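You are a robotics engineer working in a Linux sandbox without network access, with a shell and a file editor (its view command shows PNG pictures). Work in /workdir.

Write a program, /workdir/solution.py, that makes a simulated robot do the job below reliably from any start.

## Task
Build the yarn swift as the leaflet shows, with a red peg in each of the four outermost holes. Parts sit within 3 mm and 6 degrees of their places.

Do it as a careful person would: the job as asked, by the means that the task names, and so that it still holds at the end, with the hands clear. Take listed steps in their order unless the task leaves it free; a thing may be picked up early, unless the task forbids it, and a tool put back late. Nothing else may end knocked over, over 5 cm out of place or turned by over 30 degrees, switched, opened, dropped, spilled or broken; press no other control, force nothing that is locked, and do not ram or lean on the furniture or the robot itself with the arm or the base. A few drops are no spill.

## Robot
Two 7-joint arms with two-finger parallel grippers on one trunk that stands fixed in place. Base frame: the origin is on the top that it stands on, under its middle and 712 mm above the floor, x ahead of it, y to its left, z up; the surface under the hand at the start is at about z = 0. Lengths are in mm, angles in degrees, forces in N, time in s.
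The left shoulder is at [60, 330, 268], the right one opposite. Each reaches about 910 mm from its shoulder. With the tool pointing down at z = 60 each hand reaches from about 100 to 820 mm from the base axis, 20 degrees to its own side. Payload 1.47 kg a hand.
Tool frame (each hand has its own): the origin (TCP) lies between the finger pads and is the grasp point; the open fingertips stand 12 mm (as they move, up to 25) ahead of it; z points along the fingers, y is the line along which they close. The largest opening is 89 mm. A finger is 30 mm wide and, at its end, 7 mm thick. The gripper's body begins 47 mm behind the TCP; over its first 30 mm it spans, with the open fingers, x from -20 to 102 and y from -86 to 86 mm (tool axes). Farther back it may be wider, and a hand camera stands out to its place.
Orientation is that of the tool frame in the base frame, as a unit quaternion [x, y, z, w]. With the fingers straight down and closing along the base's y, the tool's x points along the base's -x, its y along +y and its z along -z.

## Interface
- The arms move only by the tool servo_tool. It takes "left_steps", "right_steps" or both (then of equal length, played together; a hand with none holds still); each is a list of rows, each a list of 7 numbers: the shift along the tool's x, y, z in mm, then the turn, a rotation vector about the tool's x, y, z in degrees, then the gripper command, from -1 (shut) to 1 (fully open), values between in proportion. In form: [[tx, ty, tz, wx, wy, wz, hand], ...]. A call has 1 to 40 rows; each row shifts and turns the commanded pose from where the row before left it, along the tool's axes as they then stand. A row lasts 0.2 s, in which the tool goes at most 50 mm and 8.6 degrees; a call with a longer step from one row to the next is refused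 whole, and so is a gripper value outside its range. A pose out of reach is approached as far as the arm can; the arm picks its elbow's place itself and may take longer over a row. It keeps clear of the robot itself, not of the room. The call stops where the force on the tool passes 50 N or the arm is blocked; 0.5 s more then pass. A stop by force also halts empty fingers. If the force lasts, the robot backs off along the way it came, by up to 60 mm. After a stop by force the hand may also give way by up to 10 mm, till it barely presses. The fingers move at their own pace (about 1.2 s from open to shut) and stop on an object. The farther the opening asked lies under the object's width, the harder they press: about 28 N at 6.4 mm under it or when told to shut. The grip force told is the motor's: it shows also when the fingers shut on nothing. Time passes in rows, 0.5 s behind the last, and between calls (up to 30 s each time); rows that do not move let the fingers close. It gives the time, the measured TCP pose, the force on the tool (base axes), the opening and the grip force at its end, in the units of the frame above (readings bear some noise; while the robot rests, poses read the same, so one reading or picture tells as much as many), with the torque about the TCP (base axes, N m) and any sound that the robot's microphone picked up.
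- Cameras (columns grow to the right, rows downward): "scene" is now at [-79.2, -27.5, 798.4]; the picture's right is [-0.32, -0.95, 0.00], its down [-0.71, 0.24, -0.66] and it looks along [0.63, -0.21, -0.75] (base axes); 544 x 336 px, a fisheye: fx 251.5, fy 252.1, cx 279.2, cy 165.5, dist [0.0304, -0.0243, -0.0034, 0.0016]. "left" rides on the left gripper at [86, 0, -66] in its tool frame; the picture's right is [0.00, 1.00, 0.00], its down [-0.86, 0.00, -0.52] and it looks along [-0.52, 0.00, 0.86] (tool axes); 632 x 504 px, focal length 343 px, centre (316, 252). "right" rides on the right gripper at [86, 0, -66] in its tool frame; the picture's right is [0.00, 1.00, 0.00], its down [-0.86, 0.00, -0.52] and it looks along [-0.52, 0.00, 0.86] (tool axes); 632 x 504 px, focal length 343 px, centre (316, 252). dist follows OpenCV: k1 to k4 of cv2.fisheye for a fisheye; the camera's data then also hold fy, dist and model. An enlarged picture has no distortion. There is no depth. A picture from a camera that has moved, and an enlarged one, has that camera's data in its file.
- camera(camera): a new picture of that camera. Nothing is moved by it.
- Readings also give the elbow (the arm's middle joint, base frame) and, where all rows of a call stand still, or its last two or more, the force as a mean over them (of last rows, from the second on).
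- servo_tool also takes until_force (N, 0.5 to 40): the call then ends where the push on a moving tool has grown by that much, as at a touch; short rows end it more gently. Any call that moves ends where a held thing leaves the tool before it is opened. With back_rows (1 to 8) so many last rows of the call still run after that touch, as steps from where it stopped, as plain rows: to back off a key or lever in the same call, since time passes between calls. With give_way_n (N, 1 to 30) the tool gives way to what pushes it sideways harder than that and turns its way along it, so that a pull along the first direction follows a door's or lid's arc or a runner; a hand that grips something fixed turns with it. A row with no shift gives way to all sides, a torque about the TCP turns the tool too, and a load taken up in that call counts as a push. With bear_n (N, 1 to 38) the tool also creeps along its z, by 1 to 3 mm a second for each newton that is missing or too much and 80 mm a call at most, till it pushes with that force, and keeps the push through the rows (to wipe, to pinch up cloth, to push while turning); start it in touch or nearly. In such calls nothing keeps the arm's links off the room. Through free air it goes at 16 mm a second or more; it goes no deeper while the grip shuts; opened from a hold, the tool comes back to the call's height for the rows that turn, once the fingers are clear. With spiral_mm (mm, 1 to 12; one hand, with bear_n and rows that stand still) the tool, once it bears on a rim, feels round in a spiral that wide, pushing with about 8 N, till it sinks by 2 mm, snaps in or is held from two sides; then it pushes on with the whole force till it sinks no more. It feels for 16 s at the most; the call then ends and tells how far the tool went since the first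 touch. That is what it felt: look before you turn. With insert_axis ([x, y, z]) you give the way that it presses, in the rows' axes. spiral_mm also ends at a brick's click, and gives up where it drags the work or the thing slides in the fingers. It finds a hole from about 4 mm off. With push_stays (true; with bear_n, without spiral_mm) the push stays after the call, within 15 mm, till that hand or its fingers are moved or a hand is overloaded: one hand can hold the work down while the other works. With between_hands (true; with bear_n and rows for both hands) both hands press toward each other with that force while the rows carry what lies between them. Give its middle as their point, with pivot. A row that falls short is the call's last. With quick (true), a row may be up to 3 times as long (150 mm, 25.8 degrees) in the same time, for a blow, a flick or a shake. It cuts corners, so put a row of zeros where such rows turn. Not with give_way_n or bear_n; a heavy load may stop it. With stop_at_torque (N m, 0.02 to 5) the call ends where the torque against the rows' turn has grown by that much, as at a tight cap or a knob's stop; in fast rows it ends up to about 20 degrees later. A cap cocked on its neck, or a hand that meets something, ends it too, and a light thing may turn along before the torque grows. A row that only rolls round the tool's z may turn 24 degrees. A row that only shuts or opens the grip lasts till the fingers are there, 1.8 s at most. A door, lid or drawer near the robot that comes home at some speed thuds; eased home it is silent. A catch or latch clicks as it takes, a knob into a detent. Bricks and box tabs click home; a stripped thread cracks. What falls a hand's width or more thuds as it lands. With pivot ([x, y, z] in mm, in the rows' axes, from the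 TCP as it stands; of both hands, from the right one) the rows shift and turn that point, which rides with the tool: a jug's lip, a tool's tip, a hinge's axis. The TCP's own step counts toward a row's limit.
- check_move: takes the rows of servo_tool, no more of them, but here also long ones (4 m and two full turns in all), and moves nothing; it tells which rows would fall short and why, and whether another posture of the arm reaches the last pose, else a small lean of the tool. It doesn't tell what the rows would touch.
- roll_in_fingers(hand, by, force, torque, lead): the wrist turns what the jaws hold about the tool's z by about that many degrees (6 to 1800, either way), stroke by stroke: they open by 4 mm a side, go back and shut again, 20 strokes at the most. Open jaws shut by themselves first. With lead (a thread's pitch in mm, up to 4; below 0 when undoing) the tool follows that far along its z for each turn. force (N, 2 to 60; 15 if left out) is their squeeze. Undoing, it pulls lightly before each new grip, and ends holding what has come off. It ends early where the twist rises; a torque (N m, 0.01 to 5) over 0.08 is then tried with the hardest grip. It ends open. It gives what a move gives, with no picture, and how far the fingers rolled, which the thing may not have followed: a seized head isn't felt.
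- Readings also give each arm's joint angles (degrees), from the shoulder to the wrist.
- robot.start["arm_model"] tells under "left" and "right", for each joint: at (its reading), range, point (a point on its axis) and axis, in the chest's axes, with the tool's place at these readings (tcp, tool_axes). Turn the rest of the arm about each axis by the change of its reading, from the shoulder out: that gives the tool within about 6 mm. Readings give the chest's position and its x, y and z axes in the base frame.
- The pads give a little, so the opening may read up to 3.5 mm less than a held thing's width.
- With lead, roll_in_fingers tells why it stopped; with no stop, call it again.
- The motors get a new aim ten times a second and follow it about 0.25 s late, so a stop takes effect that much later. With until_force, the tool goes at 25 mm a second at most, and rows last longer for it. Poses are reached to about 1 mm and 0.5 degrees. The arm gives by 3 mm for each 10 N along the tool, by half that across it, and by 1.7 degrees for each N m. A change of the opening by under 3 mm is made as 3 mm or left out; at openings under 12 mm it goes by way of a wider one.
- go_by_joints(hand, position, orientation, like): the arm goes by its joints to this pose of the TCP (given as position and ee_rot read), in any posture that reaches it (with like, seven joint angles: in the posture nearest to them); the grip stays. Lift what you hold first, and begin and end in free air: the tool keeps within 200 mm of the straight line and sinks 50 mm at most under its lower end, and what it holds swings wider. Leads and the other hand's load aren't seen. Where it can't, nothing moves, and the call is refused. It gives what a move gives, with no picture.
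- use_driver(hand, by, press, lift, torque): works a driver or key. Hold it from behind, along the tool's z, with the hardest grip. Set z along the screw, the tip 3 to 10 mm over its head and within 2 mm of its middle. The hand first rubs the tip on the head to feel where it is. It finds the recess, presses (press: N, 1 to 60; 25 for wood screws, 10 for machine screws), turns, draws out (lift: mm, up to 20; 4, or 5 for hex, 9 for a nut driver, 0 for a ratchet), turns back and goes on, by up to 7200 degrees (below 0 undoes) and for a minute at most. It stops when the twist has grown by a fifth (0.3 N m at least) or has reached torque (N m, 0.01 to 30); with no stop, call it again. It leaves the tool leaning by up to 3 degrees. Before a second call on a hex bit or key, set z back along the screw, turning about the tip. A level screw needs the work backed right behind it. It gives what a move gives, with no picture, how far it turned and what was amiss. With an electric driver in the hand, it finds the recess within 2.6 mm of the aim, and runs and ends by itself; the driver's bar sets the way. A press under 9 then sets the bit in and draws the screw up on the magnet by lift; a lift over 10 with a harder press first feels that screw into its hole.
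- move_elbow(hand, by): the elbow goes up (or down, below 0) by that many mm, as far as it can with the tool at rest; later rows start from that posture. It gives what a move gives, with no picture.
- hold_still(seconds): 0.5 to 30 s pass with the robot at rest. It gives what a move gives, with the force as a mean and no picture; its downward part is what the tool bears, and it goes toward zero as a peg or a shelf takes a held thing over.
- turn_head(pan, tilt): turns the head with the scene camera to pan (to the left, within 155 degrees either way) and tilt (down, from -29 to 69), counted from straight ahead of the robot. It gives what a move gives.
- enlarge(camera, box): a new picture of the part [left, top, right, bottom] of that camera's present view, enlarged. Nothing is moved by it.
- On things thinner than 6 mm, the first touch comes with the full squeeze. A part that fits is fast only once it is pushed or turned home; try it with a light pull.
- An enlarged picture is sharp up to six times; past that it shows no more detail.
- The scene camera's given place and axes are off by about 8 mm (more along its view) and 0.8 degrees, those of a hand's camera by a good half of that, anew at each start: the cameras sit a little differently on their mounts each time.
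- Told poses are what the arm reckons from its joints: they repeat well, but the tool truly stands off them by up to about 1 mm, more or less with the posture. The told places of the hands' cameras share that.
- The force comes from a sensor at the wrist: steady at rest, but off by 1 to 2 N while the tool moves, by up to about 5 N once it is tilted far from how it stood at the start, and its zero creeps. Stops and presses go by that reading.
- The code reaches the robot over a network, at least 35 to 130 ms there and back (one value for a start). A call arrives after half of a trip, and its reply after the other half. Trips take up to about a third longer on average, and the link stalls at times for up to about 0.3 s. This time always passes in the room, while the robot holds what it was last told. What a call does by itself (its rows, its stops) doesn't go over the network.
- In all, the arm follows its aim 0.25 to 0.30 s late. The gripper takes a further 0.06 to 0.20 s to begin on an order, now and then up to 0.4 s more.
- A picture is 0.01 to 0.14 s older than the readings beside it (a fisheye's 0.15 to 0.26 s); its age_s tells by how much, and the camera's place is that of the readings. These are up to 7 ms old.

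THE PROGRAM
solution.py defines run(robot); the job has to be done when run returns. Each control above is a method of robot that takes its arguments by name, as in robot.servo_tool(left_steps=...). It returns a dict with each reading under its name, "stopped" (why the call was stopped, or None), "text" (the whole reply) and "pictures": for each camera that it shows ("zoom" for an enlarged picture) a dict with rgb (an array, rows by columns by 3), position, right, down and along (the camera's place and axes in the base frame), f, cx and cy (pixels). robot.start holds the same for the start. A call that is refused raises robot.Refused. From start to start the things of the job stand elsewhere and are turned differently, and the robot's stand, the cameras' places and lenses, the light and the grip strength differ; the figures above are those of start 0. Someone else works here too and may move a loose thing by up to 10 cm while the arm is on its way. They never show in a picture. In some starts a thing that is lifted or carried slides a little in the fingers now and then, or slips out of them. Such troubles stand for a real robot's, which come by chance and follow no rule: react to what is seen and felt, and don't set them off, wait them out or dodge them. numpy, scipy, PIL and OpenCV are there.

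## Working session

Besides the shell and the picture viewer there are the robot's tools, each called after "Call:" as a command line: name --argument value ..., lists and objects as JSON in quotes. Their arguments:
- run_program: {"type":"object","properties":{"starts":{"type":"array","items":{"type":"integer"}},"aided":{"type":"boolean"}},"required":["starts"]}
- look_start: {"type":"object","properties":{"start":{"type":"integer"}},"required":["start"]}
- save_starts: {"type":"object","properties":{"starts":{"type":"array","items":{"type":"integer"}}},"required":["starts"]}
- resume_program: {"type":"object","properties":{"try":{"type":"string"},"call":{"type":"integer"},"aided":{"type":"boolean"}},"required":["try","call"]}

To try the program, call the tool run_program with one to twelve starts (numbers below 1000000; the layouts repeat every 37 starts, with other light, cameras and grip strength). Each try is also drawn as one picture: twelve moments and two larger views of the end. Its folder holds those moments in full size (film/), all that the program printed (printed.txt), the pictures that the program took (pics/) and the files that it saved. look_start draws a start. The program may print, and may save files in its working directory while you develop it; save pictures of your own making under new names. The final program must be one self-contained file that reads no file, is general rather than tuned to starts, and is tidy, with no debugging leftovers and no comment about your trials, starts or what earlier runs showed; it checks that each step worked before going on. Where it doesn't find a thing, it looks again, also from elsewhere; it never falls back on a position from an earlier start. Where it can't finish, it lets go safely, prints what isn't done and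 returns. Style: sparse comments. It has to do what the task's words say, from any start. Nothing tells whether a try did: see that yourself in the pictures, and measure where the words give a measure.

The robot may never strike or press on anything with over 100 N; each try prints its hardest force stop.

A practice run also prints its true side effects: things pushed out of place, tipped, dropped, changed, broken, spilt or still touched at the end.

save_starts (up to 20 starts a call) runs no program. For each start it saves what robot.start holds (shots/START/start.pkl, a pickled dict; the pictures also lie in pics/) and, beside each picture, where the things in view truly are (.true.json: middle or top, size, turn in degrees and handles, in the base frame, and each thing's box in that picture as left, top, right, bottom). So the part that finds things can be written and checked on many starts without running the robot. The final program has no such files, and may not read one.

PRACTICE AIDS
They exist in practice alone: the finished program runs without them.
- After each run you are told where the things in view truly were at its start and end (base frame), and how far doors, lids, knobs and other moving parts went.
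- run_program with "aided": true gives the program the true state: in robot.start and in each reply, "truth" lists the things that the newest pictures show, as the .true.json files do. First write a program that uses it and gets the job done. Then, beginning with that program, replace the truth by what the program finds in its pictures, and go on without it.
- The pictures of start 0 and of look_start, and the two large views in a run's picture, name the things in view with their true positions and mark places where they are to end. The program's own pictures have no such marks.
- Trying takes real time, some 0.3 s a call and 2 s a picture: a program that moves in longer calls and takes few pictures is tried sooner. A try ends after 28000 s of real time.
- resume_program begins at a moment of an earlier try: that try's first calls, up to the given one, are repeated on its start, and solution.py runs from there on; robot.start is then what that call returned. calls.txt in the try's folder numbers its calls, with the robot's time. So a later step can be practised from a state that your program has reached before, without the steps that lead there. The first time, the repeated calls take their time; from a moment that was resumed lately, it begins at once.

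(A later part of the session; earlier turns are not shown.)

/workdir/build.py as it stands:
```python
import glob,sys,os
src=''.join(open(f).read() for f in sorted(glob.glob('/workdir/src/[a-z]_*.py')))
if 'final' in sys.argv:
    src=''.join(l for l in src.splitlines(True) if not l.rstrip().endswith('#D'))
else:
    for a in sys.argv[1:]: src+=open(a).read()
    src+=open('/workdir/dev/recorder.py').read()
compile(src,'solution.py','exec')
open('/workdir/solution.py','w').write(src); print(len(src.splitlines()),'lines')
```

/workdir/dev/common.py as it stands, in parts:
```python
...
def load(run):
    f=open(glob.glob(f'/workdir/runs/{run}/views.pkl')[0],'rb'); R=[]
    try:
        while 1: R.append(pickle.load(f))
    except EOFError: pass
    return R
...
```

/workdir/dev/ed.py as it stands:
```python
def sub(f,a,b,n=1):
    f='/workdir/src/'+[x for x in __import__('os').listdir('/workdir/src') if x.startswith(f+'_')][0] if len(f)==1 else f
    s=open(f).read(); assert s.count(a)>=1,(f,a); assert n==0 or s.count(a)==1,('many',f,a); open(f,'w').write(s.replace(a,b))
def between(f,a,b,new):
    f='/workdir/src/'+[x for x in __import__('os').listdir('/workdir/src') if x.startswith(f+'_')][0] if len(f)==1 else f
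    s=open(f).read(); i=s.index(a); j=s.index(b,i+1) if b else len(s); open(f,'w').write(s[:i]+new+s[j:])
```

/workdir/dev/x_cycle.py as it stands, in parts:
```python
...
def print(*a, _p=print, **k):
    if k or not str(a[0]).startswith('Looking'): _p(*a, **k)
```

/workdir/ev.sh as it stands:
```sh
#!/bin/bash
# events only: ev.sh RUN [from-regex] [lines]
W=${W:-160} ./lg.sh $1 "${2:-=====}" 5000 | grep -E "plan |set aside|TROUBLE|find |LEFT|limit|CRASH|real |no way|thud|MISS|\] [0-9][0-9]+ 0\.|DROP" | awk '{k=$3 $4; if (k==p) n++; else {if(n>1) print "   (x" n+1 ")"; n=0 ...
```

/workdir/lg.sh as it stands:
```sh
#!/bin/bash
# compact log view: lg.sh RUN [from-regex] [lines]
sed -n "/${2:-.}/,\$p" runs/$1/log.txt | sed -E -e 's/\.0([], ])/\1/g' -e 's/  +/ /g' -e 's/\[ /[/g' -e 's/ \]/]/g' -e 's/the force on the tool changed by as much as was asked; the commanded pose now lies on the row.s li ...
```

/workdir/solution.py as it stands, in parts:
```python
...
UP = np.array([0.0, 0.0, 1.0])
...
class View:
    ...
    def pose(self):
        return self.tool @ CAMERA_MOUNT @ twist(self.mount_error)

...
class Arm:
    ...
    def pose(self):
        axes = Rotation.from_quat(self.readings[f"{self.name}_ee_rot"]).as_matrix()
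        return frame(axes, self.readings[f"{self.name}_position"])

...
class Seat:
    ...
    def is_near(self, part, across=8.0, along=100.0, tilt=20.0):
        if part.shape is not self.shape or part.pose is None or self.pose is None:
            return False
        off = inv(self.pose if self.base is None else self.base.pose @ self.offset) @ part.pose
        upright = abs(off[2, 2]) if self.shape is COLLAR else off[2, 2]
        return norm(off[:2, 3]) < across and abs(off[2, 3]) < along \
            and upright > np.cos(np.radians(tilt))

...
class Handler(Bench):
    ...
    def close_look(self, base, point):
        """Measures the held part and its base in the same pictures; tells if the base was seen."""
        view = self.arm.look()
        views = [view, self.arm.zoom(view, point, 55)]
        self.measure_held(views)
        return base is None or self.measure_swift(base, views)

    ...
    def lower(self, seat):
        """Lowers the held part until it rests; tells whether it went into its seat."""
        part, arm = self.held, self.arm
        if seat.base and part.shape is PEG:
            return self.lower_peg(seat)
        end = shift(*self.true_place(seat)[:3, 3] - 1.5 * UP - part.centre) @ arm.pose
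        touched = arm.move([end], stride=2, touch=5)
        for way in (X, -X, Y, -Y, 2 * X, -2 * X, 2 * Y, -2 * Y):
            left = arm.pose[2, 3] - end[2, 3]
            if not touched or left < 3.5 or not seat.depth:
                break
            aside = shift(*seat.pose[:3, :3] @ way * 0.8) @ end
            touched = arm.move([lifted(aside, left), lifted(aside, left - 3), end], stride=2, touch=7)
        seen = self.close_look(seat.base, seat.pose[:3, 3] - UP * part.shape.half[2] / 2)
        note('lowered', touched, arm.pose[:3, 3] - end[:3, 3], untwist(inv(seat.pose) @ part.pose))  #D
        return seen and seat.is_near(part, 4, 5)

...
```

```bash
cd /workdir && cat > /tmp/e.py <<'EOF'
exec(open('/workdir/dev/ed.py').read())
sub('g','        seen = self.close_look(seat.base, seat.pose[:3, 3] - UP','        self.close_look(seat.base, seat.pose[:3, 3] - UP')
sub('g','return seen and seat.is_near(part, 4, 5)','return seat.is_near(part, 4, 5)')
EOF
python /tmp/e.py && python build.py && python -m pyflakes solution.py 2>&1 | head; python -c "import ast;ast.parse(open('solution.py').read())"; df -h /workdir | tail -1
```

```text
1919 lines
python3.13: No module named pyflakes
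/dev/vda        252G   12G   71G  14% /
```

Call:
run_program --starts '[18,19,20,25,30,32,33,34,35,36]' --aided true

```text
start 18: the program ran to its end; ended at 506 s after 374 calls; force stops 0; side effects: none; picture: runs/035_start18/film.png
truly, at the start (base frame, mm): swift cross foot middle [384.0, -6.0, 18.0], turned -176.0 degrees; swift spindle middle [255.0, 0.0, 50.0], turned -90.0 degrees; swift collar middle [293.0, -135.0, 17.0], turned -178.0 degrees; plain swift arm middle [166.0, -62.0, 15.0], turned 88.0 degrees; teal swift arm middle [204.0, -573.0, 15.0], turned 90.0 degrees; swift peg middle [255.0, -530.0, 53.0], turned -90.0 degrees; swift peg middle [255.0, -615.0, 53.0], turned -90.0 degrees; swift peg middle [345.0, -530.0, 53.0], turned -90.0 degrees; swift peg middle [345.0, -615.0, 53.0], turned -90.0 degrees; jute pouch middle [635.0, -43.0, 310.0], turned -90.0 degrees; twine roll middle [623.0, -283.0, 246.0], turned -90.0 degrees; yarn swift leaflet middle [510.0, -300.0, 133.0], turned -90.0 degrees; twine roll middle [623.0, -283.0, 322.0], turned -90.0 degrees; twine roll middle [623.0, -347.0, 246.0], turned -90.0 degrees; big clear tub middle [623.0, -347.0, 296.0], turned -90.0 degrees; twine roll middle [623.0, -347.0, 322.0], turned -90.0 degrees
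truly, at the end (base frame, mm): swift cross foot middle [285.0, -301.0, 18.0], turned -180.0 degrees; swift spindle middle [285.0, -301.0, 54.0], turned -133.0 degrees; swift collar middle [285.0, -301.0, 41.0], turned 144.0 degrees; plain swift arm middle [284.0, -301.0, 61.0], turned -46.0 degrees; teal swift arm middle [284.0, -302.0, 61.0], turned -135.0 degrees; swift peg middle [401.0, -185.0, 101.0], turned -15.0 degrees; swift peg middle [399.0, -420.0, 101.0], turned -45.0 degrees; swift peg middle [167.0, -418.0, 101.0], turned -91.0 degrees; swift peg middle [170.0, -183.0, 101.0], turned 15.0 degrees; coloured pencil middle [610.0, -651.0, 308.0], turned -133.0 degrees; coloured pencil middle [610.0, -671.0, 308.0], turned -146.0 degrees; coloured pencil middle [617.0, -621.0, 307.0], turned 117.0 degrees; coloured pencil middle [616.0, -678.0, 307.0], turned -155.0 degrees; coloured pencil middle [623.0, -664.0, 305.0], turned 143.0 degrees; paper towel roll middle [590.0, 483.0, 302.0], turned 90.0 degrees; jute pouch middle [635.0, -642.0, 310.0], turned -90.0 degrees
truly, parts that move: left socket flap turns from 0 (shut) to 95 (open) degrees: -0 at the start, -0 to -0 on the way, -0 at the end
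The yarn swift is built.

start 19: the program ran to its end; ended at 485 s after 352 calls; force stops 0; side effects: none; picture: runs/035_start19/film.png
truly, at the start (base frame, mm): swift cross foot middle [308.0, 40.0, 17.0], turned -18.0 degrees; swift spindle middle [255.0, -50.0, 50.0], turned -90.0 degrees; swift collar middle [218.0, -171.0, 17.0], turned -52.0 degrees; plain swift arm middle [150.0, -155.0, 15.0], turned -90.0 degrees; teal swift arm middle [159.0, -614.0, 15.0], turned -103.0 degrees; swift peg middle [255.0, -580.0, 53.0], turned -90.0 degrees; swift peg middle [255.0, -665.0, 53.0], turned -90.0 degrees; swift peg middle [345.0, -580.0, 53.0], turned -90.0 degrees; swift peg middle [345.0, -665.0, 53.0], turned -90.0 degrees; felt pen middle [612.0, -80.0, 302.0], turned -99.0 degrees; felt pen middle [612.0, -124.0, 298.0], turned 56.0 degrees; jute pouch middle [635.0, -93.0, 310.0], turned -90.0 degrees; sealed crayon case middle [625.0, 136.0, 422.0], turned -90.0 degrees; twine roll middle [623.0, -333.0, 246.0], turned -90.0 degrees; twine roll middle [623.0, -333.0, 322.0], turned -90.0 degrees; yarn swift leaflet middle [510.0, -350.0, 133.0], turned -90.0 degrees
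truly, at the end (base frame, mm): swift cross foot middle [285.0, -350.0, 18.0], turned 0.0 degrees; swift spindle middle [285.0, -350.0, 54.0], turned -149.0 degrees; swift collar middle [285.0, -350.0, 41.0], turned -96.0 degrees; plain swift arm middle [285.0, -350.0, 61.0], turned 135.0 degrees; teal swift arm middle [285.0, -350.0, 61.0], turned 45.0 degrees; swift peg middle [402.0, -233.0, 101.0], turned -17.0 degrees; swift peg middle [402.0, -466.0, 101.0], turned -45.0 degrees; swift peg middle [169.0, -466.0, 101.0], turned -106.0 degrees; swift peg middle [168.0, -234.0, 101.0], turned 0.0 degrees; coloured pencil middle [610.0, -701.0, 308.0], turned -133.0 degrees; coloured pencil middle [610.0, -721.0, 308.0], turned -146.0 degrees; coloured pencil middle [617.0, -671.0, 307.0], turned 117.0 degrees; coloured pencil middle [616.0, -728.0, 307.0], turned -155.0 degrees; coloured pencil middle [623.0, -714.0, 305.0], turned 143.0 degrees; paper towel roll middle [590.0, 433.0, 302.0], turned 90.0 degrees; jute pouch middle [635.0, -692.0, 310.0], turned -90.0 degrees
truly, parts that move: left socket flap turns from 0 (shut) to 95 (open) degrees: -0 at the start, -0 to -0 on the way, -0 at the end
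The yarn swift is built.

start 20: the program ran to its end; ended at 614 s after 436 calls; force stops 0; side effects: none; picture: runs/035_start20/film.png
truly, at the start (base frame, mm): swift cross foot middle [347.0, -87.0, 18.0], turned 91.0 degrees; swift spindle middle [255.0, 0.0, 50.0], turned -90.0 degrees; swift collar middle [349.0, -284.0, 17.0], turned 47.0 degrees; plain swift arm middle [150.0, -105.0, 15.0], turned -90.0 degrees; teal swift arm middle [171.0, -554.0, 15.0], turned -77.0 degrees; swift peg middle [255.0, -530.0, 53.0], turned -90.0 degrees; swift peg middle [255.0, -615.0, 53.0], turned -90.0 degrees; swift peg middle [345.0, -615.0, 53.0], turned -90.0 degrees; jute pouch middle [635.0, -43.0, 310.0], turned -90.0 degrees; twine roll middle [624.0, -283.0, 246.0], turned -90.0 degrees; yarn swift leaflet middle [510.0, -300.0, 133.0], turned -90.0 degrees; twine roll middle [624.0, -283.0, 322.0], turned -90.0 degrees; sealed crayon case middle [625.0, 187.0, 422.0], turned -90.0 degrees; twine roll middle [624.0, -347.0, 246.0], turned -90.0 degrees; big clear tub middle [624.0, -347.0, 296.0], turned -90.0 degrees; twine roll middle [624.0, -347.0, 322.0], turned -90.0 degrees
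truly, at the end (base frame, mm): swift cross foot middle [285.0, -300.0, 18.0], turned 0.0 degrees; swift spindle middle [285.0, -300.0, 54.0], turned -135.0 degrees; swift collar middle [285.0, -300.0, 41.0], turned 48.0 degrees; plain swift arm middle [285.0, -300.0, 61.0], turned 135.0 degrees; teal swift arm middle [285.0, -300.0, 61.0], turned 45.0 degrees; swift peg middle [402.0, -184.0, 101.0], turned -15.0 degrees; swift peg middle [401.0, -417.0, 101.0], turned -45.0 degrees; swift peg middle [169.0, -183.0, 101.0], turned 15.0 degrees; coloured pencil middle [610.0, -651.0, 308.0], turned -133.0 degrees; coloured pencil middle [617.0, -620.0, 307.0], turned 117.0 degrees; coloured pencil middle [616.0, -678.0, 307.0], turned -155.0 degrees; paper towel roll middle [590.0, 483.0, 302.0], turned 90.0 degrees; jute pouch middle [635.0, -642.0, 310.0], turned -90.0 degrees; coloured pencil middle [654.0, -633.0, 310.0], turned -10.0 degrees; felt pen middle [628.0, -825.0, 299.0], turned -117.0 degrees; twine roll middle [624.0, -411.0, 322.0], turned -90.0 degrees
truly, parts that move: left socket flap turns from 0 (shut) to 95 (open) degrees: -0 at the start, -0 to -0 on the way, -0 at the end
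Looking again: stopped in row 5 (right hand): the held thing left the tool; the commanded pose is now the measured one
Looking again: stopped in row 6 (right hand): the held thing left the tool; the commanded pose is now the measured one
The yarn swift is built.

start 25: the program ran to its end; ended at 531 s after 377 calls; force stops 0; side effects: none; picture: runs/035_start25/film.png
truly, at the start (base frame, mm): swift cross foot middle [367.0, -15.0, 18.0], turned -132.0 degrees; swift spindle middle [255.0, -50.0, 50.0], turned -90.0 degrees; swift collar middle [214.0, -315.0, 17.0], turned 43.0 degrees; plain swift arm middle [150.0, -155.0, 15.0], turned -90.0 degrees; teal swift arm middle [150.0, -545.0, 15.0], turned -90.0 degrees; swift peg middle [255.0, -580.0, 53.0], turned -90.0 degrees; swift peg middle [255.0, -665.0, 53.0], turned -90.0 degrees; swift peg middle [345.0, -580.0, 53.0], turned -90.0 degrees; swift peg middle [345.0, -665.0, 53.0], turned -90.0 degrees; felt pen middle [612.0, -124.0, 298.0], turned 56.0 degrees; felt pen middle [625.0, -99.0, 298.0], turned -103.0 degrees; jute pouch middle [635.0, -93.0, 310.0], turned -90.0 degrees; felt pen middle [629.0, -113.0, 295.0], turned -165.0 degrees; sealed crayon case middle [625.0, 136.0, 422.0], turned -90.0 degrees; twine roll middle [623.0, -333.0, 246.0], turned -90.0 degrees; yarn swift leaflet middle [510.0, -350.0, 133.0], turned -90.0 degrees
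truly, at the end (base frame, mm): swift cross foot middle [286.0, -350.0, 18.0], turned 179.0 degrees; swift spindle middle [286.0, -350.0, 54.0], turned -147.0 degrees; swift collar middle [286.0, -350.0, 41.0], turned 22.0 degrees; plain swift arm middle [286.0, -350.0, 61.0], turned 134.0 degrees; teal swift arm middle [286.0, -350.0, 61.0], turned 44.0 degrees; swift peg middle [404.0, -234.0, 99.0], turned -16.0 degrees; swift peg middle [401.0, -469.0, 101.0], turned -46.0 degrees; swift peg middle [171.0, -231.0, 101.0], turned -1.0 degrees; coloured pencil middle [610.0, -663.0, 308.0], turned -167.0 degrees; coloured pencil middle [610.0, -701.0, 308.0], turned -133.0 degrees; coloured pencil middle [610.0, -721.0, 308.0], turned -146.0 degrees; coloured pencil middle [617.0, -671.0, 307.0], turned 117.0 degrees; coloured pencil middle [616.0, -728.0, 307.0], turned -155.0 degrees; paper towel roll middle [590.0, 433.0, 302.0], turned 90.0 degrees; jute pouch middle [635.0, -692.0, 310.0], turned -90.0 degrees; coloured pencil middle [654.0, -683.0, 310.0], turned -10.0 degrees
truly, parts that move: left socket flap turns from 0 (shut) to 95 (open) degrees: -0 at the start, -0 to -0 on the way, -0 at the end
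The yarn swift is built.

start 30: the program ran to its end; ended at 657 s after 566 calls; force stops 0; side effects: none; picture: runs/035_start30/film.png
truly, at the start (base frame, mm): swift cross foot middle [416.0, 194.0, 17.0], turned -169.0 degrees; swift spindle middle [255.0, 150.0, 50.0], turned -90.0 degrees; swift collar middle [211.0, 242.0, 15.0], turned -115.0 degrees; plain swift arm middle [150.0, 45.0, 15.0], turned -90.0 degrees; teal swift arm middle [175.0, -461.0, 15.0], turned -102.0 degrees; swift peg middle [255.0, -380.0, 53.0], turned -90.0 degrees; swift peg middle [255.0, -465.0, 53.0], turned -90.0 degrees; swift peg middle [345.0, -380.0, 53.0], turned -90.0 degrees; swift peg middle [345.0, -465.0, 53.0], turned -90.0 degrees; felt pen middle [612.0, 105.0, 302.0], turned 50.0 degrees; felt pen middle [629.0, 87.0, 295.0], turned -165.0 degrees; felt pen middle [612.0, 120.0, 302.0], turned -99.0 degrees; felt pen middle [638.0, 96.0, 298.0], turned -89.0 degrees; twine roll middle [624.0, -133.0, 322.0], turned -90.0 degrees; felt pen middle [613.0, 136.0, 298.0], turned -100.0 degrees; jute pouch middle [635.0, 107.0, 310.0], turned -90.0 degrees
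truly, at the end (base frame, mm): swift cross foot middle [285.0, -150.0, 18.0], turned -180.0 degrees; swift spindle middle [286.0, -149.0, 54.0], turned -122.0 degrees; swift collar middle [286.0, -150.0, 41.0], turned -168.0 degrees; plain swift arm middle [286.0, -149.0, 61.0], turned 135.0 degrees; teal swift arm middle [286.0, -149.0, 61.0], turned 45.0 degrees; swift peg middle [403.0, -32.0, 101.0], turned -9.0 degrees; swift peg middle [170.0, -31.0, 101.0], turned 15.0 degrees; swift peg middle [170.0, -266.0, 101.0], turned -47.0 degrees; swift peg middle [402.0, -266.0, 101.0], turned -76.0 degrees; felt pen middle [613.0, 136.0, 298.0], turned -100.0 degrees; felt pen middle [612.0, 120.0, 302.0], turned -99.0 degrees; felt pen middle [612.0, 105.0, 302.0], turned 50.0 degrees; jute pouch middle [635.0, 107.0, 310.0], turned -90.0 degrees; sealed crayon case middle [625.0, 337.0, 422.0], turned -90.0 degrees; paper towel roll middle [590.0, 633.0, 302.0], turned 90.0 degrees; twine roll middle [624.0, -133.0, 322.0], turned -90.0 degrees
Looking again: the plain arm lies the other way up
Looking again: the fingers met something above the peg
Looking again: the peg sits too far askew in the fingers
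The yarn swift is built.

start 32: the program ran to its end; ended at 504 s after 356 calls; force stops 0; side effects: none; picture: runs/035_start32/film.png
truly, at the start (base frame, mm): swift cross foot middle [397.0, 3.0, 18.0], turned -123.0 degrees; swift spindle middle [255.0, -50.0, 50.0], turned -90.0 degrees; swift collar middle [346.0, -403.0, 17.0], turned 3.0 degrees; plain swift arm middle [150.0, -155.0, 15.0], turned -90.0 degrees; teal swift arm middle [153.0, -607.0, 15.0], turned 71.0 degrees; swift peg middle [255.0, -580.0, 53.0], turned -90.0 degrees; swift peg middle [255.0, -665.0, 53.0], turned -90.0 degrees; swift peg middle [345.0, -580.0, 53.0], turned -90.0 degrees; swift peg middle [345.0, -665.0, 53.0], turned -90.0 degrees; jute pouch middle [635.0, -93.0, 310.0], turned -90.0 degrees; twine roll middle [624.0, -333.0, 246.0], turned -90.0 degrees; yarn swift leaflet middle [510.0, -350.0, 133.0], turned -90.0 degrees; twine roll middle [624.0, -333.0, 322.0], turned -90.0 degrees; sealed crayon case middle [625.0, 137.0, 422.0], turned -90.0 degrees; twine roll middle [624.0, -397.0, 246.0], turned -90.0 degrees; big clear tub middle [624.0, -397.0, 296.0], turned -90.0 degrees
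truly, at the end (base frame, mm): swift cross foot middle [284.0, -349.0, 18.0], turned 180.0 degrees; swift spindle middle [284.0, -350.0, 54.0], turned -149.0 degrees; swift collar middle [284.0, -350.0, 41.0], turned 22.0 degrees; plain swift arm middle [284.0, -349.0, 61.0], turned 135.0 degrees; teal swift arm middle [285.0, -349.0, 61.0], turned -136.0 degrees; swift peg middle [404.0, -234.0, 99.0], turned -16.0 degrees; swift peg middle [400.0, -467.0, 101.0], turned -46.0 degrees; swift peg middle [166.0, -464.0, 103.0], turned -106.0 degrees; swift peg middle [169.0, -232.0, 101.0], turned 0.0 degrees; coloured pencil middle [610.0, -701.0, 308.0], turned -133.0 degrees; coloured pencil middle [610.0, -720.0, 308.0], turned -146.0 degrees; coloured pencil middle [617.0, -670.0, 307.0], turned 117.0 degrees; coloured pencil middle [616.0, -728.0, 307.0], turned -155.0 degrees; paper towel roll middle [590.0, 433.0, 302.0], turned 90.0 degrees; jute pouch middle [635.0, -692.0, 310.0], turned -90.0 degrees; coloured pencil middle [654.0, -683.0, 310.0], turned -10.0 degrees
truly, parts that move: left socket flap turns from 0 (shut) to 95 (open) degrees: -0 at the start, -0 to -0 on the way, -0 at the end
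The yarn swift is built.

start 33: the program ran to its end; ended at 581 s after 400 calls; force stops 0; side effects: none; picture: runs/035_start33/film.png
truly, at the start (base frame, mm): swift cross foot middle [337.0, -48.0, 18.0], turned -79.0 degrees; swift spindle middle [255.0, -50.0, 50.0], turned -90.0 degrees; swift collar middle [224.0, -179.0, 17.0], turned 41.0 degrees; plain swift arm middle [150.0, -155.0, 15.0], turned -90.0 degrees; teal swift arm middle [150.0, -545.0, 15.0], turned -90.0 degrees; swift peg middle [255.0, -580.0, 53.0], turned -90.0 degrees; swift peg middle [255.0, -665.0, 53.0], turned -90.0 degrees; swift peg middle [345.0, -580.0, 53.0], turned -90.0 degrees; swift peg middle [345.0, -665.0, 53.0], turned -90.0 degrees; felt pen middle [612.0, -80.0, 302.0], turned -99.0 degrees; felt pen middle [612.0, -95.0, 302.0], turned 50.0 degrees; jute pouch middle [635.0, -93.0, 310.0], turned -90.0 degrees; felt pen middle [612.0, -124.0, 298.0], turned 56.0 degrees; sealed crayon case middle [625.0, 136.0, 422.0], turned -90.0 degrees; twine roll middle [623.0, -333.0, 246.0], turned -90.0 degrees; twine roll middle [623.0, -333.0, 322.0], turned -90.0 degrees
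truly, at the end (base frame, mm): swift cross foot middle [285.0, -350.0, 18.0], turned 180.0 degrees; swift spindle middle [285.0, -350.0, 54.0], turned -149.0 degrees; swift collar middle [285.0, -350.0, 41.0], turned -14.0 degrees; plain swift arm middle [286.0, -350.0, 61.0], turned 135.0 degrees; teal swift arm middle [286.0, -350.0, 61.0], turned 45.0 degrees; swift peg middle [402.0, -233.0, 100.0], turned -15.0 degrees; swift peg middle [402.0, -467.0, 101.0], turned -45.0 degrees; swift peg middle [170.0, -466.0, 102.0], turned -105.0 degrees; swift peg middle [169.0, -234.0, 101.0], turned 0.0 degrees; coloured pencil middle [610.0, -701.0, 308.0], turned -133.0 degrees; coloured pencil middle [610.0, -721.0, 308.0], turned -146.0 degrees; coloured pencil middle [617.0, -671.0, 307.0], turned 117.0 degrees; coloured pencil middle [616.0, -728.0, 307.0], turned -155.0 degrees; paper towel roll middle [590.0, 433.0, 302.0], turned 90.0 degrees; jute pouch middle [635.0, -692.0, 310.0], turned -90.0 degrees; coloured pencil middle [654.0, -683.0, 310.0], turned -10.0 degrees
truly, parts that move: left socket flap turns from 0 (shut) to 95 (open) degrees: -0 at the start, -0 to -0 on the way, -0 at the end
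Looking again: the swift isn't as it was seen
The yarn swift is built.

start 34: the program ran to its end; ended at 491 s after 351 calls; force stops 0; side effects: none; picture: runs/035_start34/film.png
truly, at the start (base frame, mm): swift cross foot middle [370.0, 6.0, 18.0], turned 42.0 degrees; swift collar middle [355.0, -265.0, 17.0], turned 74.0 degrees; plain swift arm middle [150.0, -155.0, 15.0], turned -90.0 degrees; teal swift arm middle [150.0, -545.0, 15.0], turned -90.0 degrees; swift peg middle [255.0, -580.0, 53.0], turned -90.0 degrees; swift peg middle [255.0, -665.0, 53.0], turned -90.0 degrees; swift peg middle [345.0, -580.0, 53.0], turned -90.0 degrees; swift peg middle [345.0, -665.0, 53.0], turned -90.0 degrees; felt pen middle [613.0, -64.0, 298.0], turned -100.0 degrees; felt pen middle [612.0, -80.0, 302.0], turned -99.0 degrees; felt pen middle [623.0, -57.0, 298.0], turned 55.0 degrees; felt pen middle [612.0, -95.0, 302.0], turned 50.0 degrees; felt pen middle [612.0, -124.0, 298.0], turned 56.0 degrees; jute pouch middle [635.0, -93.0, 310.0], turned -90.0 degrees; felt pen middle [629.0, -113.0, 295.0], turned -165.0 degrees; sealed crayon case middle [625.0, 137.0, 422.0], turned -90.0 degrees
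truly, at the end (base frame, mm): swift cross foot middle [285.0, -350.0, 18.0], turned 0.0 degrees; swift spindle middle [285.0, -350.0, 54.0], turned -150.0 degrees; swift collar middle [285.0, -350.0, 41.0], turned 57.0 degrees; plain swift arm middle [285.0, -350.0, 61.0], turned 135.0 degrees; teal swift arm middle [285.0, -350.0, 61.0], turned 45.0 degrees; swift peg middle [402.0, -233.0, 101.0], turned -16.0 degrees; swift peg middle [401.0, -467.0, 101.0], turned -46.0 degrees; swift peg middle [168.0, -233.0, 101.0], turned 0.0 degrees; coloured pencil middle [610.0, -701.0, 308.0], turned -133.0 degrees; coloured pencil middle [617.0, -670.0, 307.0], turned 117.0 degrees; coloured pencil middle [616.0, -728.0, 307.0], turned -155.0 degrees; paper towel roll middle [590.0, 433.0, 302.0], turned 90.0 degrees; jute pouch middle [635.0, -692.0, 310.0], turned -90.0 degrees; coloured pencil middle [654.0, -683.0, 310.0], turned -10.0 degrees; felt pen middle [612.0, -882.0, 305.0], turned -52.0 degrees; felt pen middle [628.0, -875.0, 299.0], turned -117.0 degrees
truly, parts that move: left socket flap turns from 0 (shut) to 95 (open) degrees: -0 at the start, -0 to -0 on the way, -0 at the end
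The yarn swift is built.

start 35: the program ran to its end; ended at 663 s after 480 calls; force stops 0; side effects: none; picture: runs/035_start35/film.png
truly, at the start (base frame, mm): swift cross foot middle [334.0, -32.0, 18.0], turned -95.0 degrees; swift spindle middle [255.0, -50.0, 50.0], turned -90.0 degrees; swift collar middle [370.0, -286.0, 17.0], turned -57.0 degrees; plain swift arm middle [169.0, -94.0, 15.0], turned -102.0 degrees; teal swift arm middle [149.0, -569.0, 15.0], turned -86.0 degrees; swift peg middle [255.0, -580.0, 53.0], turned -90.0 degrees; swift peg middle [255.0, -665.0, 53.0], turned -90.0 degrees; swift peg middle [345.0, -580.0, 53.0], turned -90.0 degrees; swift peg middle [345.0, -665.0, 53.0], turned -90.0 degrees; felt pen middle [613.0, -64.0, 298.0], turned -100.0 degrees; felt pen middle [612.0, -80.0, 302.0], turned -99.0 degrees; felt pen middle [612.0, -95.0, 302.0], turned 50.0 degrees; felt pen middle [612.0, -124.0, 298.0], turned 56.0 degrees; jute pouch middle [635.0, -93.0, 310.0], turned -90.0 degrees; felt pen middle [629.0, -113.0, 295.0], turned -165.0 degrees; sealed crayon case middle [625.0, 136.0, 422.0], turned -90.0 degrees
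truly, at the end (base frame, mm): swift cross foot middle [286.0, -350.0, 18.0], turned 180.0 degrees; swift spindle middle [285.0, -351.0, 54.0], turned -146.0 degrees; swift collar middle [285.0, -351.0, 41.0], turned -71.0 degrees; plain swift arm middle [285.0, -350.0, 61.0], turned 135.0 degrees; teal swift arm middle [285.0, -350.0, 61.0], turned 45.0 degrees; swift peg middle [403.0, -234.0, 99.0], turned 35.0 degrees; swift peg middle [402.0, -467.0, 101.0], turned -45.0 degrees; swift peg middle [169.0, -234.0, 101.0], turned 0.0 degrees; coloured pencil middle [610.0, -701.0, 308.0], turned -133.0 degrees; coloured pencil middle [610.0, -721.0, 308.0], turned -146.0 degrees; coloured pencil middle [617.0, -671.0, 307.0], turned 117.0 degrees; coloured pencil middle [616.0, -728.0, 307.0], turned -155.0 degrees; paper towel roll middle [590.0, 433.0, 302.0], turned 90.0 degrees; jute pouch middle [635.0, -692.0, 310.0], turned -90.0 degrees; coloured pencil middle [654.0, -683.0, 310.0], turned -10.0 degrees; felt pen middle [611.0, -882.0, 305.0], turned -52.0 degrees
truly, parts that move: left socket flap turns from 0 (shut) to 95 (open) degrees: -0 at the start, -0 to -0 on the way, -0 at the end
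Looking again: stopped in row 6 (right hand): the held thing left the tool; the commanded pose is now the measured one
The yarn swift is built.

start 36: the program ran to its end; ended at 687 s after 460 calls; force stops 0; side effects: none; picture: runs/035_start36/film.png
truly, at the start (base frame, mm): swift cross foot middle [376.0, -15.0, 18.0], turned -117.0 degrees; swift spindle middle [255.0, -50.0, 50.0], turned -90.0 degrees; swift collar middle [227.0, -452.0, 17.0], turned -176.0 degrees; plain swift arm middle [168.0, -102.0, 15.0], turned 102.0 degrees; teal swift arm middle [150.0, -545.0, 15.0], turned -90.0 degrees; swift peg middle [255.0, -580.0, 53.0], turned -90.0 degrees; swift peg middle [255.0, -665.0, 53.0], turned -90.0 degrees; swift peg middle [345.0, -580.0, 53.0], turned -90.0 degrees; swift peg middle [345.0, -665.0, 53.0], turned -90.0 degrees; felt pen middle [612.0, -124.0, 298.0], turned 56.0 degrees; jute pouch middle [635.0, -93.0, 310.0], turned -90.0 degrees; sealed crayon case middle [625.0, 136.0, 422.0], turned -90.0 degrees; twine roll middle [623.0, -333.0, 322.0], turned -90.0 degrees; twine roll middle [623.0, -333.0, 246.0], turned -90.0 degrees; yarn swift leaflet middle [510.0, -350.0, 133.0], turned -90.0 degrees; twine roll middle [623.0, -397.0, 322.0], turned -90.0 degrees
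truly, at the end (base frame, mm): swift cross foot middle [286.0, -350.0, 18.0], turned -180.0 degrees; swift spindle middle [285.0, -350.0, 54.0], turned -149.0 degrees; swift collar middle [285.0, -350.0, 41.0], turned -142.0 degrees; plain swift arm middle [286.0, -350.0, 61.0], turned -45.0 degrees; teal swift arm middle [286.0, -350.0, 61.0], turned 45.0 degrees; swift peg middle [403.0, -233.0, 101.0], turned -15.0 degrees; swift peg middle [403.0, -466.0, 101.0], turned -45.0 degrees; swift peg middle [170.0, -466.0, 101.0], turned -163.0 degrees; swift peg middle [169.0, -233.0, 101.0], turned 0.0 degrees; coloured pencil middle [610.0, -701.0, 308.0], turned -133.0 degrees; coloured pencil middle [617.0, -671.0, 307.0], turned 117.0 degrees; coloured pencil middle [616.0, -728.0, 307.0], turned -155.0 degrees; paper towel roll middle [590.0, 433.0, 302.0], turned 90.0 degrees; jute pouch middle [635.0, -692.0, 310.0], turned -90.0 degrees; coloured pencil middle [654.0, -683.0, 310.0], turned -10.0 degrees; felt pen middle [611.0, -882.0, 305.0], turned -52.0 degrees
truly, parts that move: left socket flap turns from 0 (shut) to 95 (open) degrees: -0 at the start, -0 to -0 on the way, -0 at the end
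Looking again: stopped in row 8 (right hand): the held thing left the tool; the commanded pose is now the measured one
Looking again: stopped in row 4 (right hand): the held thing left the tool; the commanded pose is now the measured one
Looking again: stopped in row 12 (right hand): the held thing left the tool; the commanded pose is now the measured one
The yarn swift is built.
```

```bash
cd /workdir && cp -r src src_bak5
for s in 18 19 20 25 30 32 33 34 35 36; do echo "$s: $(grep -E '===== peg|gap ' runs/035_start$s/log.txt | sed -E 's/.*===== peg/|/; s/.*gap ([-0-9.]+) \(.*\) z ([0-9]+)\.([0-9]) miss ([0-9.]+).*/\1@\2.\3/' | tr '\n' ' ')"; done; ./ev.sh 035_start30 "===== plain" 40; ./ev.sh 035_start33 "=====" 40 | grep -v plan
```

```text
18: | 8.8@109.9 2.1@102.7 0.6@100.7 | 8.9@109.0 2.2@102.5 1.2@101.3 | 8.6@109.3 0.5@99.7 | 8.5@109.0 0.5@101.2 
19: | 8.6@110.1 1.1@102.5 | 8.7@109.4 1.8@102.5 -0.0@100.5 | 9.9@110.9 -0.7@100.2 | 9.0@109.9 0.4@101.0 
20: | 9.2@110.0 0.9@101.8 | 8.4@108.8 2.6@102.7 0.6@100.6 | 8.1@109.1 0.6@100.6 | 9.4@109.4 0.7@100.2 
25: | 12.6@112.0 2.8@102.4 0.9@100.2 | 9.1@111.3 0.4@102.2 | 8.0@108.7 0.4@101.1 | 8.7@109.4 0.2@101.0 
30: | | 9.2@110.4 1.2@102.9 | 8.8@109.4 0.9@102.1 | 10.1@109.9 -0.3@100.1 | | 8.2@109.1 0.7@100.4 
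32: | 8.7@107.6 4.2@103.1 2.0@100.9 1.7@100.7 0.1@98.3 | 9.0@111.1 0.2@102.4 | 8.7@109.3 0.7@100.7 | 8.0@108.3 0.7@101.2 
33: | 9.4@110.3 1.3@102.6 0.2@100.2 | 8.6@109.8 1.3@102.5 0.3@101.7 | 8.5@109.3 0.3@100.2 | 8.7@109.5 0.6@101.7 
34: | 9.1@110.1 1.7@102.3 0.3@100.2 | 8.8@110.1 1.5@102.3 0.1@100.0 | 8.2@108.5 0.5@100.6 | 8.9@109.7 0.5@101.0 
35: | 8.9@109.6 1.9@102.4 0.6@101.3 | 7.2@109.5 0.6@102.3 | 9.0@108.9 0.7@100.7 | 9.3@109.6 0.3@100.1 | 7.9@105.8 4.2@102.4 2.1@100.2 3.3@101.2 0.9@98.9 
36: | 8.4@109.5 2.1@102.8 0.1@100.9 | | 8.3@109.0 1.9@102.8 0.4@100.9 | 9.1@110.1 0.5@100.5 | 8.9@109.8 0.3@100.7 
[154 218] no plan plain arm 168 0 0.0
[154 218] no plan plain arm 168 0 0.0
   (x3)
[155 218] plan plain arm 1.9 0 24 [0. 0. 30.] [77.8 423.9 33.4 12.2 -0.1 0.] [-5.7 324.5 248.1 -59.3 0. 0.] z 63
[163 227] TROUBLE the plain arm lies the other way up
[179 245] plan plain arm 2.2 0 24 [0. 0. 30.] [77.5 423.7 34.3 12.2 0.9 -0.1] [31.1 295.2 79.2 -76. -0. 0.] z 174
[226 287] plan teal arm 6 36 24 [0. 0. 30.] [-60.9 211.6 34.7 -41.5 9.1 12.2] [39.8 344. 82.3 5.4 -1.4 14.9] z 225
[259 334] plan peg 0.2 0 24 [0.1 -0.1 45.] [-14.5 200.5 84.9 -0.5 0.4 0.6] [41.1 453. 134.7 4.4 -0. 0.] z 205
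[268 347] TROUBLE the fingers met something above the peg
[283 364] MISS spindle [109 110 111 112] 1 0.56 [0.7 -0.8 -0.3 -0.5 0.1 0.] T [285 -150 54] -120.0/0 e[0.2 -0.2 -0.6]
[284 364] plan peg 0.2 0 24 [0.1 -0. 45.] [-14.3 201.1 86.3 -0.7 0. 0.4] [41.1 453.1 133.8 4.3 0. 0.] z 206
[308 412] MISS peg [123 124] 1 0.86 [-0.6 -0.5 -1.4 -0.1 0.1 -0.] T [402 -31 111] -30.0/1 e[-1.7 -1.4 -1.9]
[317 420] plan peg 2.6 0 24 [0.1 0. 45.] [-9.9 289.2 86.6 -5.2 1.2 15.5] [30.5 127.1 134.6 -0.7 0.2 15.] z 177
[344 462] MISS peg [141 142] 1 0.91 [0. 0. -0.1 0.1 -0.3 0.] T [171 -265 111] -46.0/2 e[-2.5 -1.3 -1.7]
[353 470] plan peg 0 0 24 [-0. 0.1 45.] [-34.7 236.8 86.3 4.7 -0.2 -0.3] [69.8 317.1 134.4 5.1 -0. -0.] z 176
[386 523] plan peg 0 0 24 [0.1 0.1 45.] [-25.3 314.8 85.9 10.3 -0.4 0.4] [10.5 348.4 134.8 4.2 -0. 0.] z 131
[403 543] TROUBLE the peg sits too far askew in the fingers
[413 543] no way
[421 543] no way
   (x9)
[510 579] plan peg 0 0 24 [0.1 0.1 45.] [-9.8 289.1 86.5 9.8 -0.3 0.3] [10.5 348.3 134.7 4.1 -0. 0.] z 132
[566 657] real 900 cpu 75 pictures 213
[84 138] MISS spindle [33 34] 1 0.77 [-2.4 0.2 -0.8 0.2 1.3 0.] T [284 -350 54] -150.0/1 e[-0.7 -0.2 -0.2]
[113 170] TROUBLE the swift isn't as it was seen
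   (x4)
[400 581] MISS collar [183 184 185 186] 1 0.57 [-0.2 0.3 -1.7 0.1 0. -0.] T [285 -350 41] -14.0/0 e[0.1 -1.1 -1.]
[400 581] real 837 cpu 67 pictures 187
```

```bash
cd /workdir && timeout 300 python dev/rel.py 035_start19 035_start20 035_start30 035_start35 035_start33; W=200 ./lg.sh 035_start30 "^.259 334" 6; W=200 ./lg.sh 035_start30 "^.386 523" 22 | grep -v "swift [bp]"; echo; W=200 ./lg.sh 035_start33 "===== collar" 16
```

```text
start19 t+ n1 g0.9 z102>101 F-0.7 | t- n2 g0.1 z101>101 F-0.5 | p+ n3 g0.0 z101>101 F-0.8 | p- n4 g0.2 z101>101 F-0.3
start20 t+ n1 g0.5 z102>101 F-0.2 | t- n2 g-0.1 z101>101 F0.1 | p+ n3 g0.2 z101>101 F-0.2 | p- n4 g0.1 z100>101 F-0.2
start30 t+ n1 g1.2 z104>101 F0.4 | t- n2 g0.9 z103>101 F0.1 | p- n3 g-0.2 z101>101 F-0.2 | p+ n4 g0.7 z100>101 F0.8
start35 t+ n1 g0.3 z101>101 F0.3 | t- n2 g0.4 z103>103 F0.5 | p+ n3 g0.2 z101>101 F0.3 | p- n4 g-0.2 z100>101 F0.4 | t+ n4 g0.7 z99>99 F0.3
start33 t+ n1 g0.2 z100>100 F-0.4 | t- n2 g0.4 z102>102 F-0.5 | p+ n3 g-0.0 z100>101 F-0.2 | p- n4 g0.3 z102>101 F0.0
[259 334] plan peg 0.2 0 24 [0.1 -0.1 45.] [-14.5 200.5 84.9 -0.5 0.4 0.6] [41.1 453. 134.7 4.4 -0. 0.] z 205
[264 341] locate peg [105 106] 1 0.92 [1.3 0.1 1.9 -0.5 -0.2 0.] T [255 -380 53] -90.0/0 e[0.2 0.3 0.8]
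[267 344] locate peg [105 106 107 108] 1 0.94 [-0.1 -0.2 -0. 0. 0. -0.] T [255 -380 53] -90.0/0 e[0.1 0.1 0.7]
[268 347] .servo_tool None OUT OF REACH [254.7 -379.9 95.5] [0.3 -0.1 0.3] 46.4
[268 347] TROUBLE the fingers met something above the peg
[283 364] board 0.64 [0.2 0.1 0. 0. 0. -0.]
[386 523] plan peg 0 0 24 [0.1 0.1 45.] [-25.3 314.8 85.9 10.3 -0.4 0.4] [10.5 348.4 134.8 4.2 -0. 0.] z 131
[391 529] locate peg [163 164] 1 0.89 [1.2 0. 1.2 0.2 -0.2 -0.] T [345 -465 53] -90.0/0 e[0.4 0.2 1.1]
[394 532] locate peg [163 164 165 166] 1 0.90 [-0. -0.1 -0. 0.1 0.1 -0.] T [345 -465 53] -90.0/0 e[0.4 0.1 1.1]
[396 537] shut 21.3 22 [0.5 -0. -0.2 0. -0. -0.4]
[399 539] locate peg [167 168] 1 0.91 [-0.5 0.3 -0.6 -0.5 -0.3 -0.] T [345 -464 98] -90.0/0 e[-0.4 -0.1 0.6]
[403 543] locate peg [169 170] 1 0.94 [0.4 0.1 0.3 -0.1 0.6 -0.] T [402 -266 146] -60.0/0 e[0.5 -0.1 0.8]
[403 543] swift teal arm 3 0.88 [-0.2 -0.1 0.1 0.3 0.2 -0.] T [287 -149 61] 45.0/0 e[-0.3 -0. -0.1]
[403 543] align [0.3 -0.2 -27.3] 0.7
[403 543] TROUBLE the peg sits too far askew in the fingers
[405 543] locate peg [171 172] 1 0.94 [-0.5 -0.1 -0.4 0.1 -0.3 0.] T [402 -266 146] -60.0/0 e[0. -0.3 0.5]
[406 543] .check right hand would fall short: row 9 (row 9: the arm would meet the robot's body; short by 23 mm and 0 degrees; another posture of the arm reaches t
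[407 543] .check right hand would fall short: row 11 (row 11: the arm would meet the robot's body; short by 23 mm and 0 degrees; another posture of the arm reaches
[408 543] .check right hand would fall short: row 11 (row 11: the arm would meet the robot's body; short by 23 mm and 0 degrees; another posture of the arm reaches
[409 543] .check right hand would fall short: row 13 (row 13: the arm would meet the robot's body; short by 37 mm and 0 degrees; another posture of the arm reaches
[410 543] .check right hand would fall short: row 14 (row 14: the arm would meet the robot's body; short by 23 mm and 0 degrees; another posture of the arm reaches
[411 543] .check right hand would fall short: row 14 (row 14: the arm would meet the robot's body; short by 23 mm and 0 degrees; another posture of the arm reaches
[412 543] .check right hand would fall short: row 14 (row 14: the arm would meet the robot's body; short by 23 mm and 0 degrees; another posture of the arm reaches
[413 543] .check right hand would fall short: row 14 (row 14: the arm would meet the robot's body; short by 37 mm and 0 degrees; another posture of the arm reaches
[413 543] no way

[89 143] ===== collar
[90 143] plan collar 0 0 24 [0. 0. 30.] [42.4 222.5 34. -3.9 0.2 -0.9] [-5.3 225.6 56.8 -9.7 -0. -0.] z 109
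[95 149] locate collar [37 38] 1 0.95 [0.2 0.8 0.5 -0.7 0.4 -0.] T [224 -179 17] 41.0/0 e[0.7 0.1 0.5]
[98 152] locate collar [37 38 39 40] 1 0.96 [0. 0.1 0. -0.1 0.2 -0.] T [224 -179 17] 41.0/0 e[0.7 0.1 0.6]
[100 157] shut 40 40 [-0.3 0.1 -0.4 -0.3 0.1 0.1]
[103 159] locate collar [41 42] 1 0.91 [0.2 0. -0.1 -0.1 0. -0.] T [224 -179 47] 41.0/0 e[0.5 0.2 0.1]
[107 164] locate collar [43 44] 1 0.90 [-0. -0. -0.1 -0. -0.1 -0.] T [284 -350 137] -13.0/0 e[0.7 -0.9 0.2]
[107 164] swift bottom foot 2 0.64 [-0. 0.2 -0.3 -0. -0. -0.1] T [285 -350 18] -90.0/0 e[-0.3 -0.7 -1.4]
[107 164] align [-0.7 0.9 -25.6] 0.2
[110 168] locate collar [45 46] 1 0.92 [0. 0.1 0. 0.2 -0. 0.] T [283 -350 112] -12.0/0 e[1. -0.8 0.1]
[110 168] swift bottom foot 2 0.62 [0.1 -0.1 0. -0. 0. 0.] T [285 -350 18] -90.0/0 e[-0.1 -0.8 -1.4]
[110 168] align [0.1 0.6 -0.5] 0.2
[113 170] locate collar [47 48] 1 0.92 [-0. -0. -0. -0.1 0. -0.] T [283 -350 111] -12.0/0 e[1. -0. 0.7]
[113 170] swift bottom foot 2 0.56 [-0.1 0.1 0.2 0. 0. 0.] T [285 -350 18] -90.0/0 e[-0.2 -0.7 -1.2]
[113 170] TROUBLE the swift isn't as it was seen
[115 170] locate collar [49 50] 1 0.93 [-0. 0. -0. 0.1 -0. 0.] T [283 -350 111] -12.0/0 e[1. -0. 0.7]
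```

```bash
cd /workdir && cat > /tmp/b.py <<'EOF'
exec(open('/workdir/dev/common.py').read())
for s in (18,19,25,32,33,34):
    R=load('035_start%d'%s); out=[]
    for i in range(1,len(R)-2):
        a=R[i]
        if a['held'] is None or a['held']<6 or a['pic']['f']>400: continue
        z=(a['tool']@a['in_hand'])[2,3]; P=R[i+2]['parts'][a['held']][1]
        if z<104 and P is not None and abs(P[1,3]-a['board'][1,3])<130: out.append('%.1f%+.1f'%(z,P[2,3]-z))
    print(s,' '.join(out))
EOF
timeout 300 python /tmp/b.py
```

```text
18 102.6+0.1 100.7+0.0 102.4+0.1 101.3-0.0 99.7+0.0 101.2-0.0
19 102.5-0.1 102.5-0.1 100.5+0.0 100.2+0.0 101.0+0.0
25 102.2+0.1 100.3-0.0 102.1+0.0 101.1+0.0 101.0+0.0
32 103.0+0.1 100.8+0.1 100.7+0.0 98.3-0.0 102.4-0.0 100.7+0.0 101.1+0.0
33 102.6+0.0 100.3-0.1 102.5+0.0 101.7-0.0 100.2+0.0 101.6+0.1
34 102.5-0.2 100.2+0.0 102.3+0.0 100.0-0.0 100.7-0.0 101.0-0.1
```

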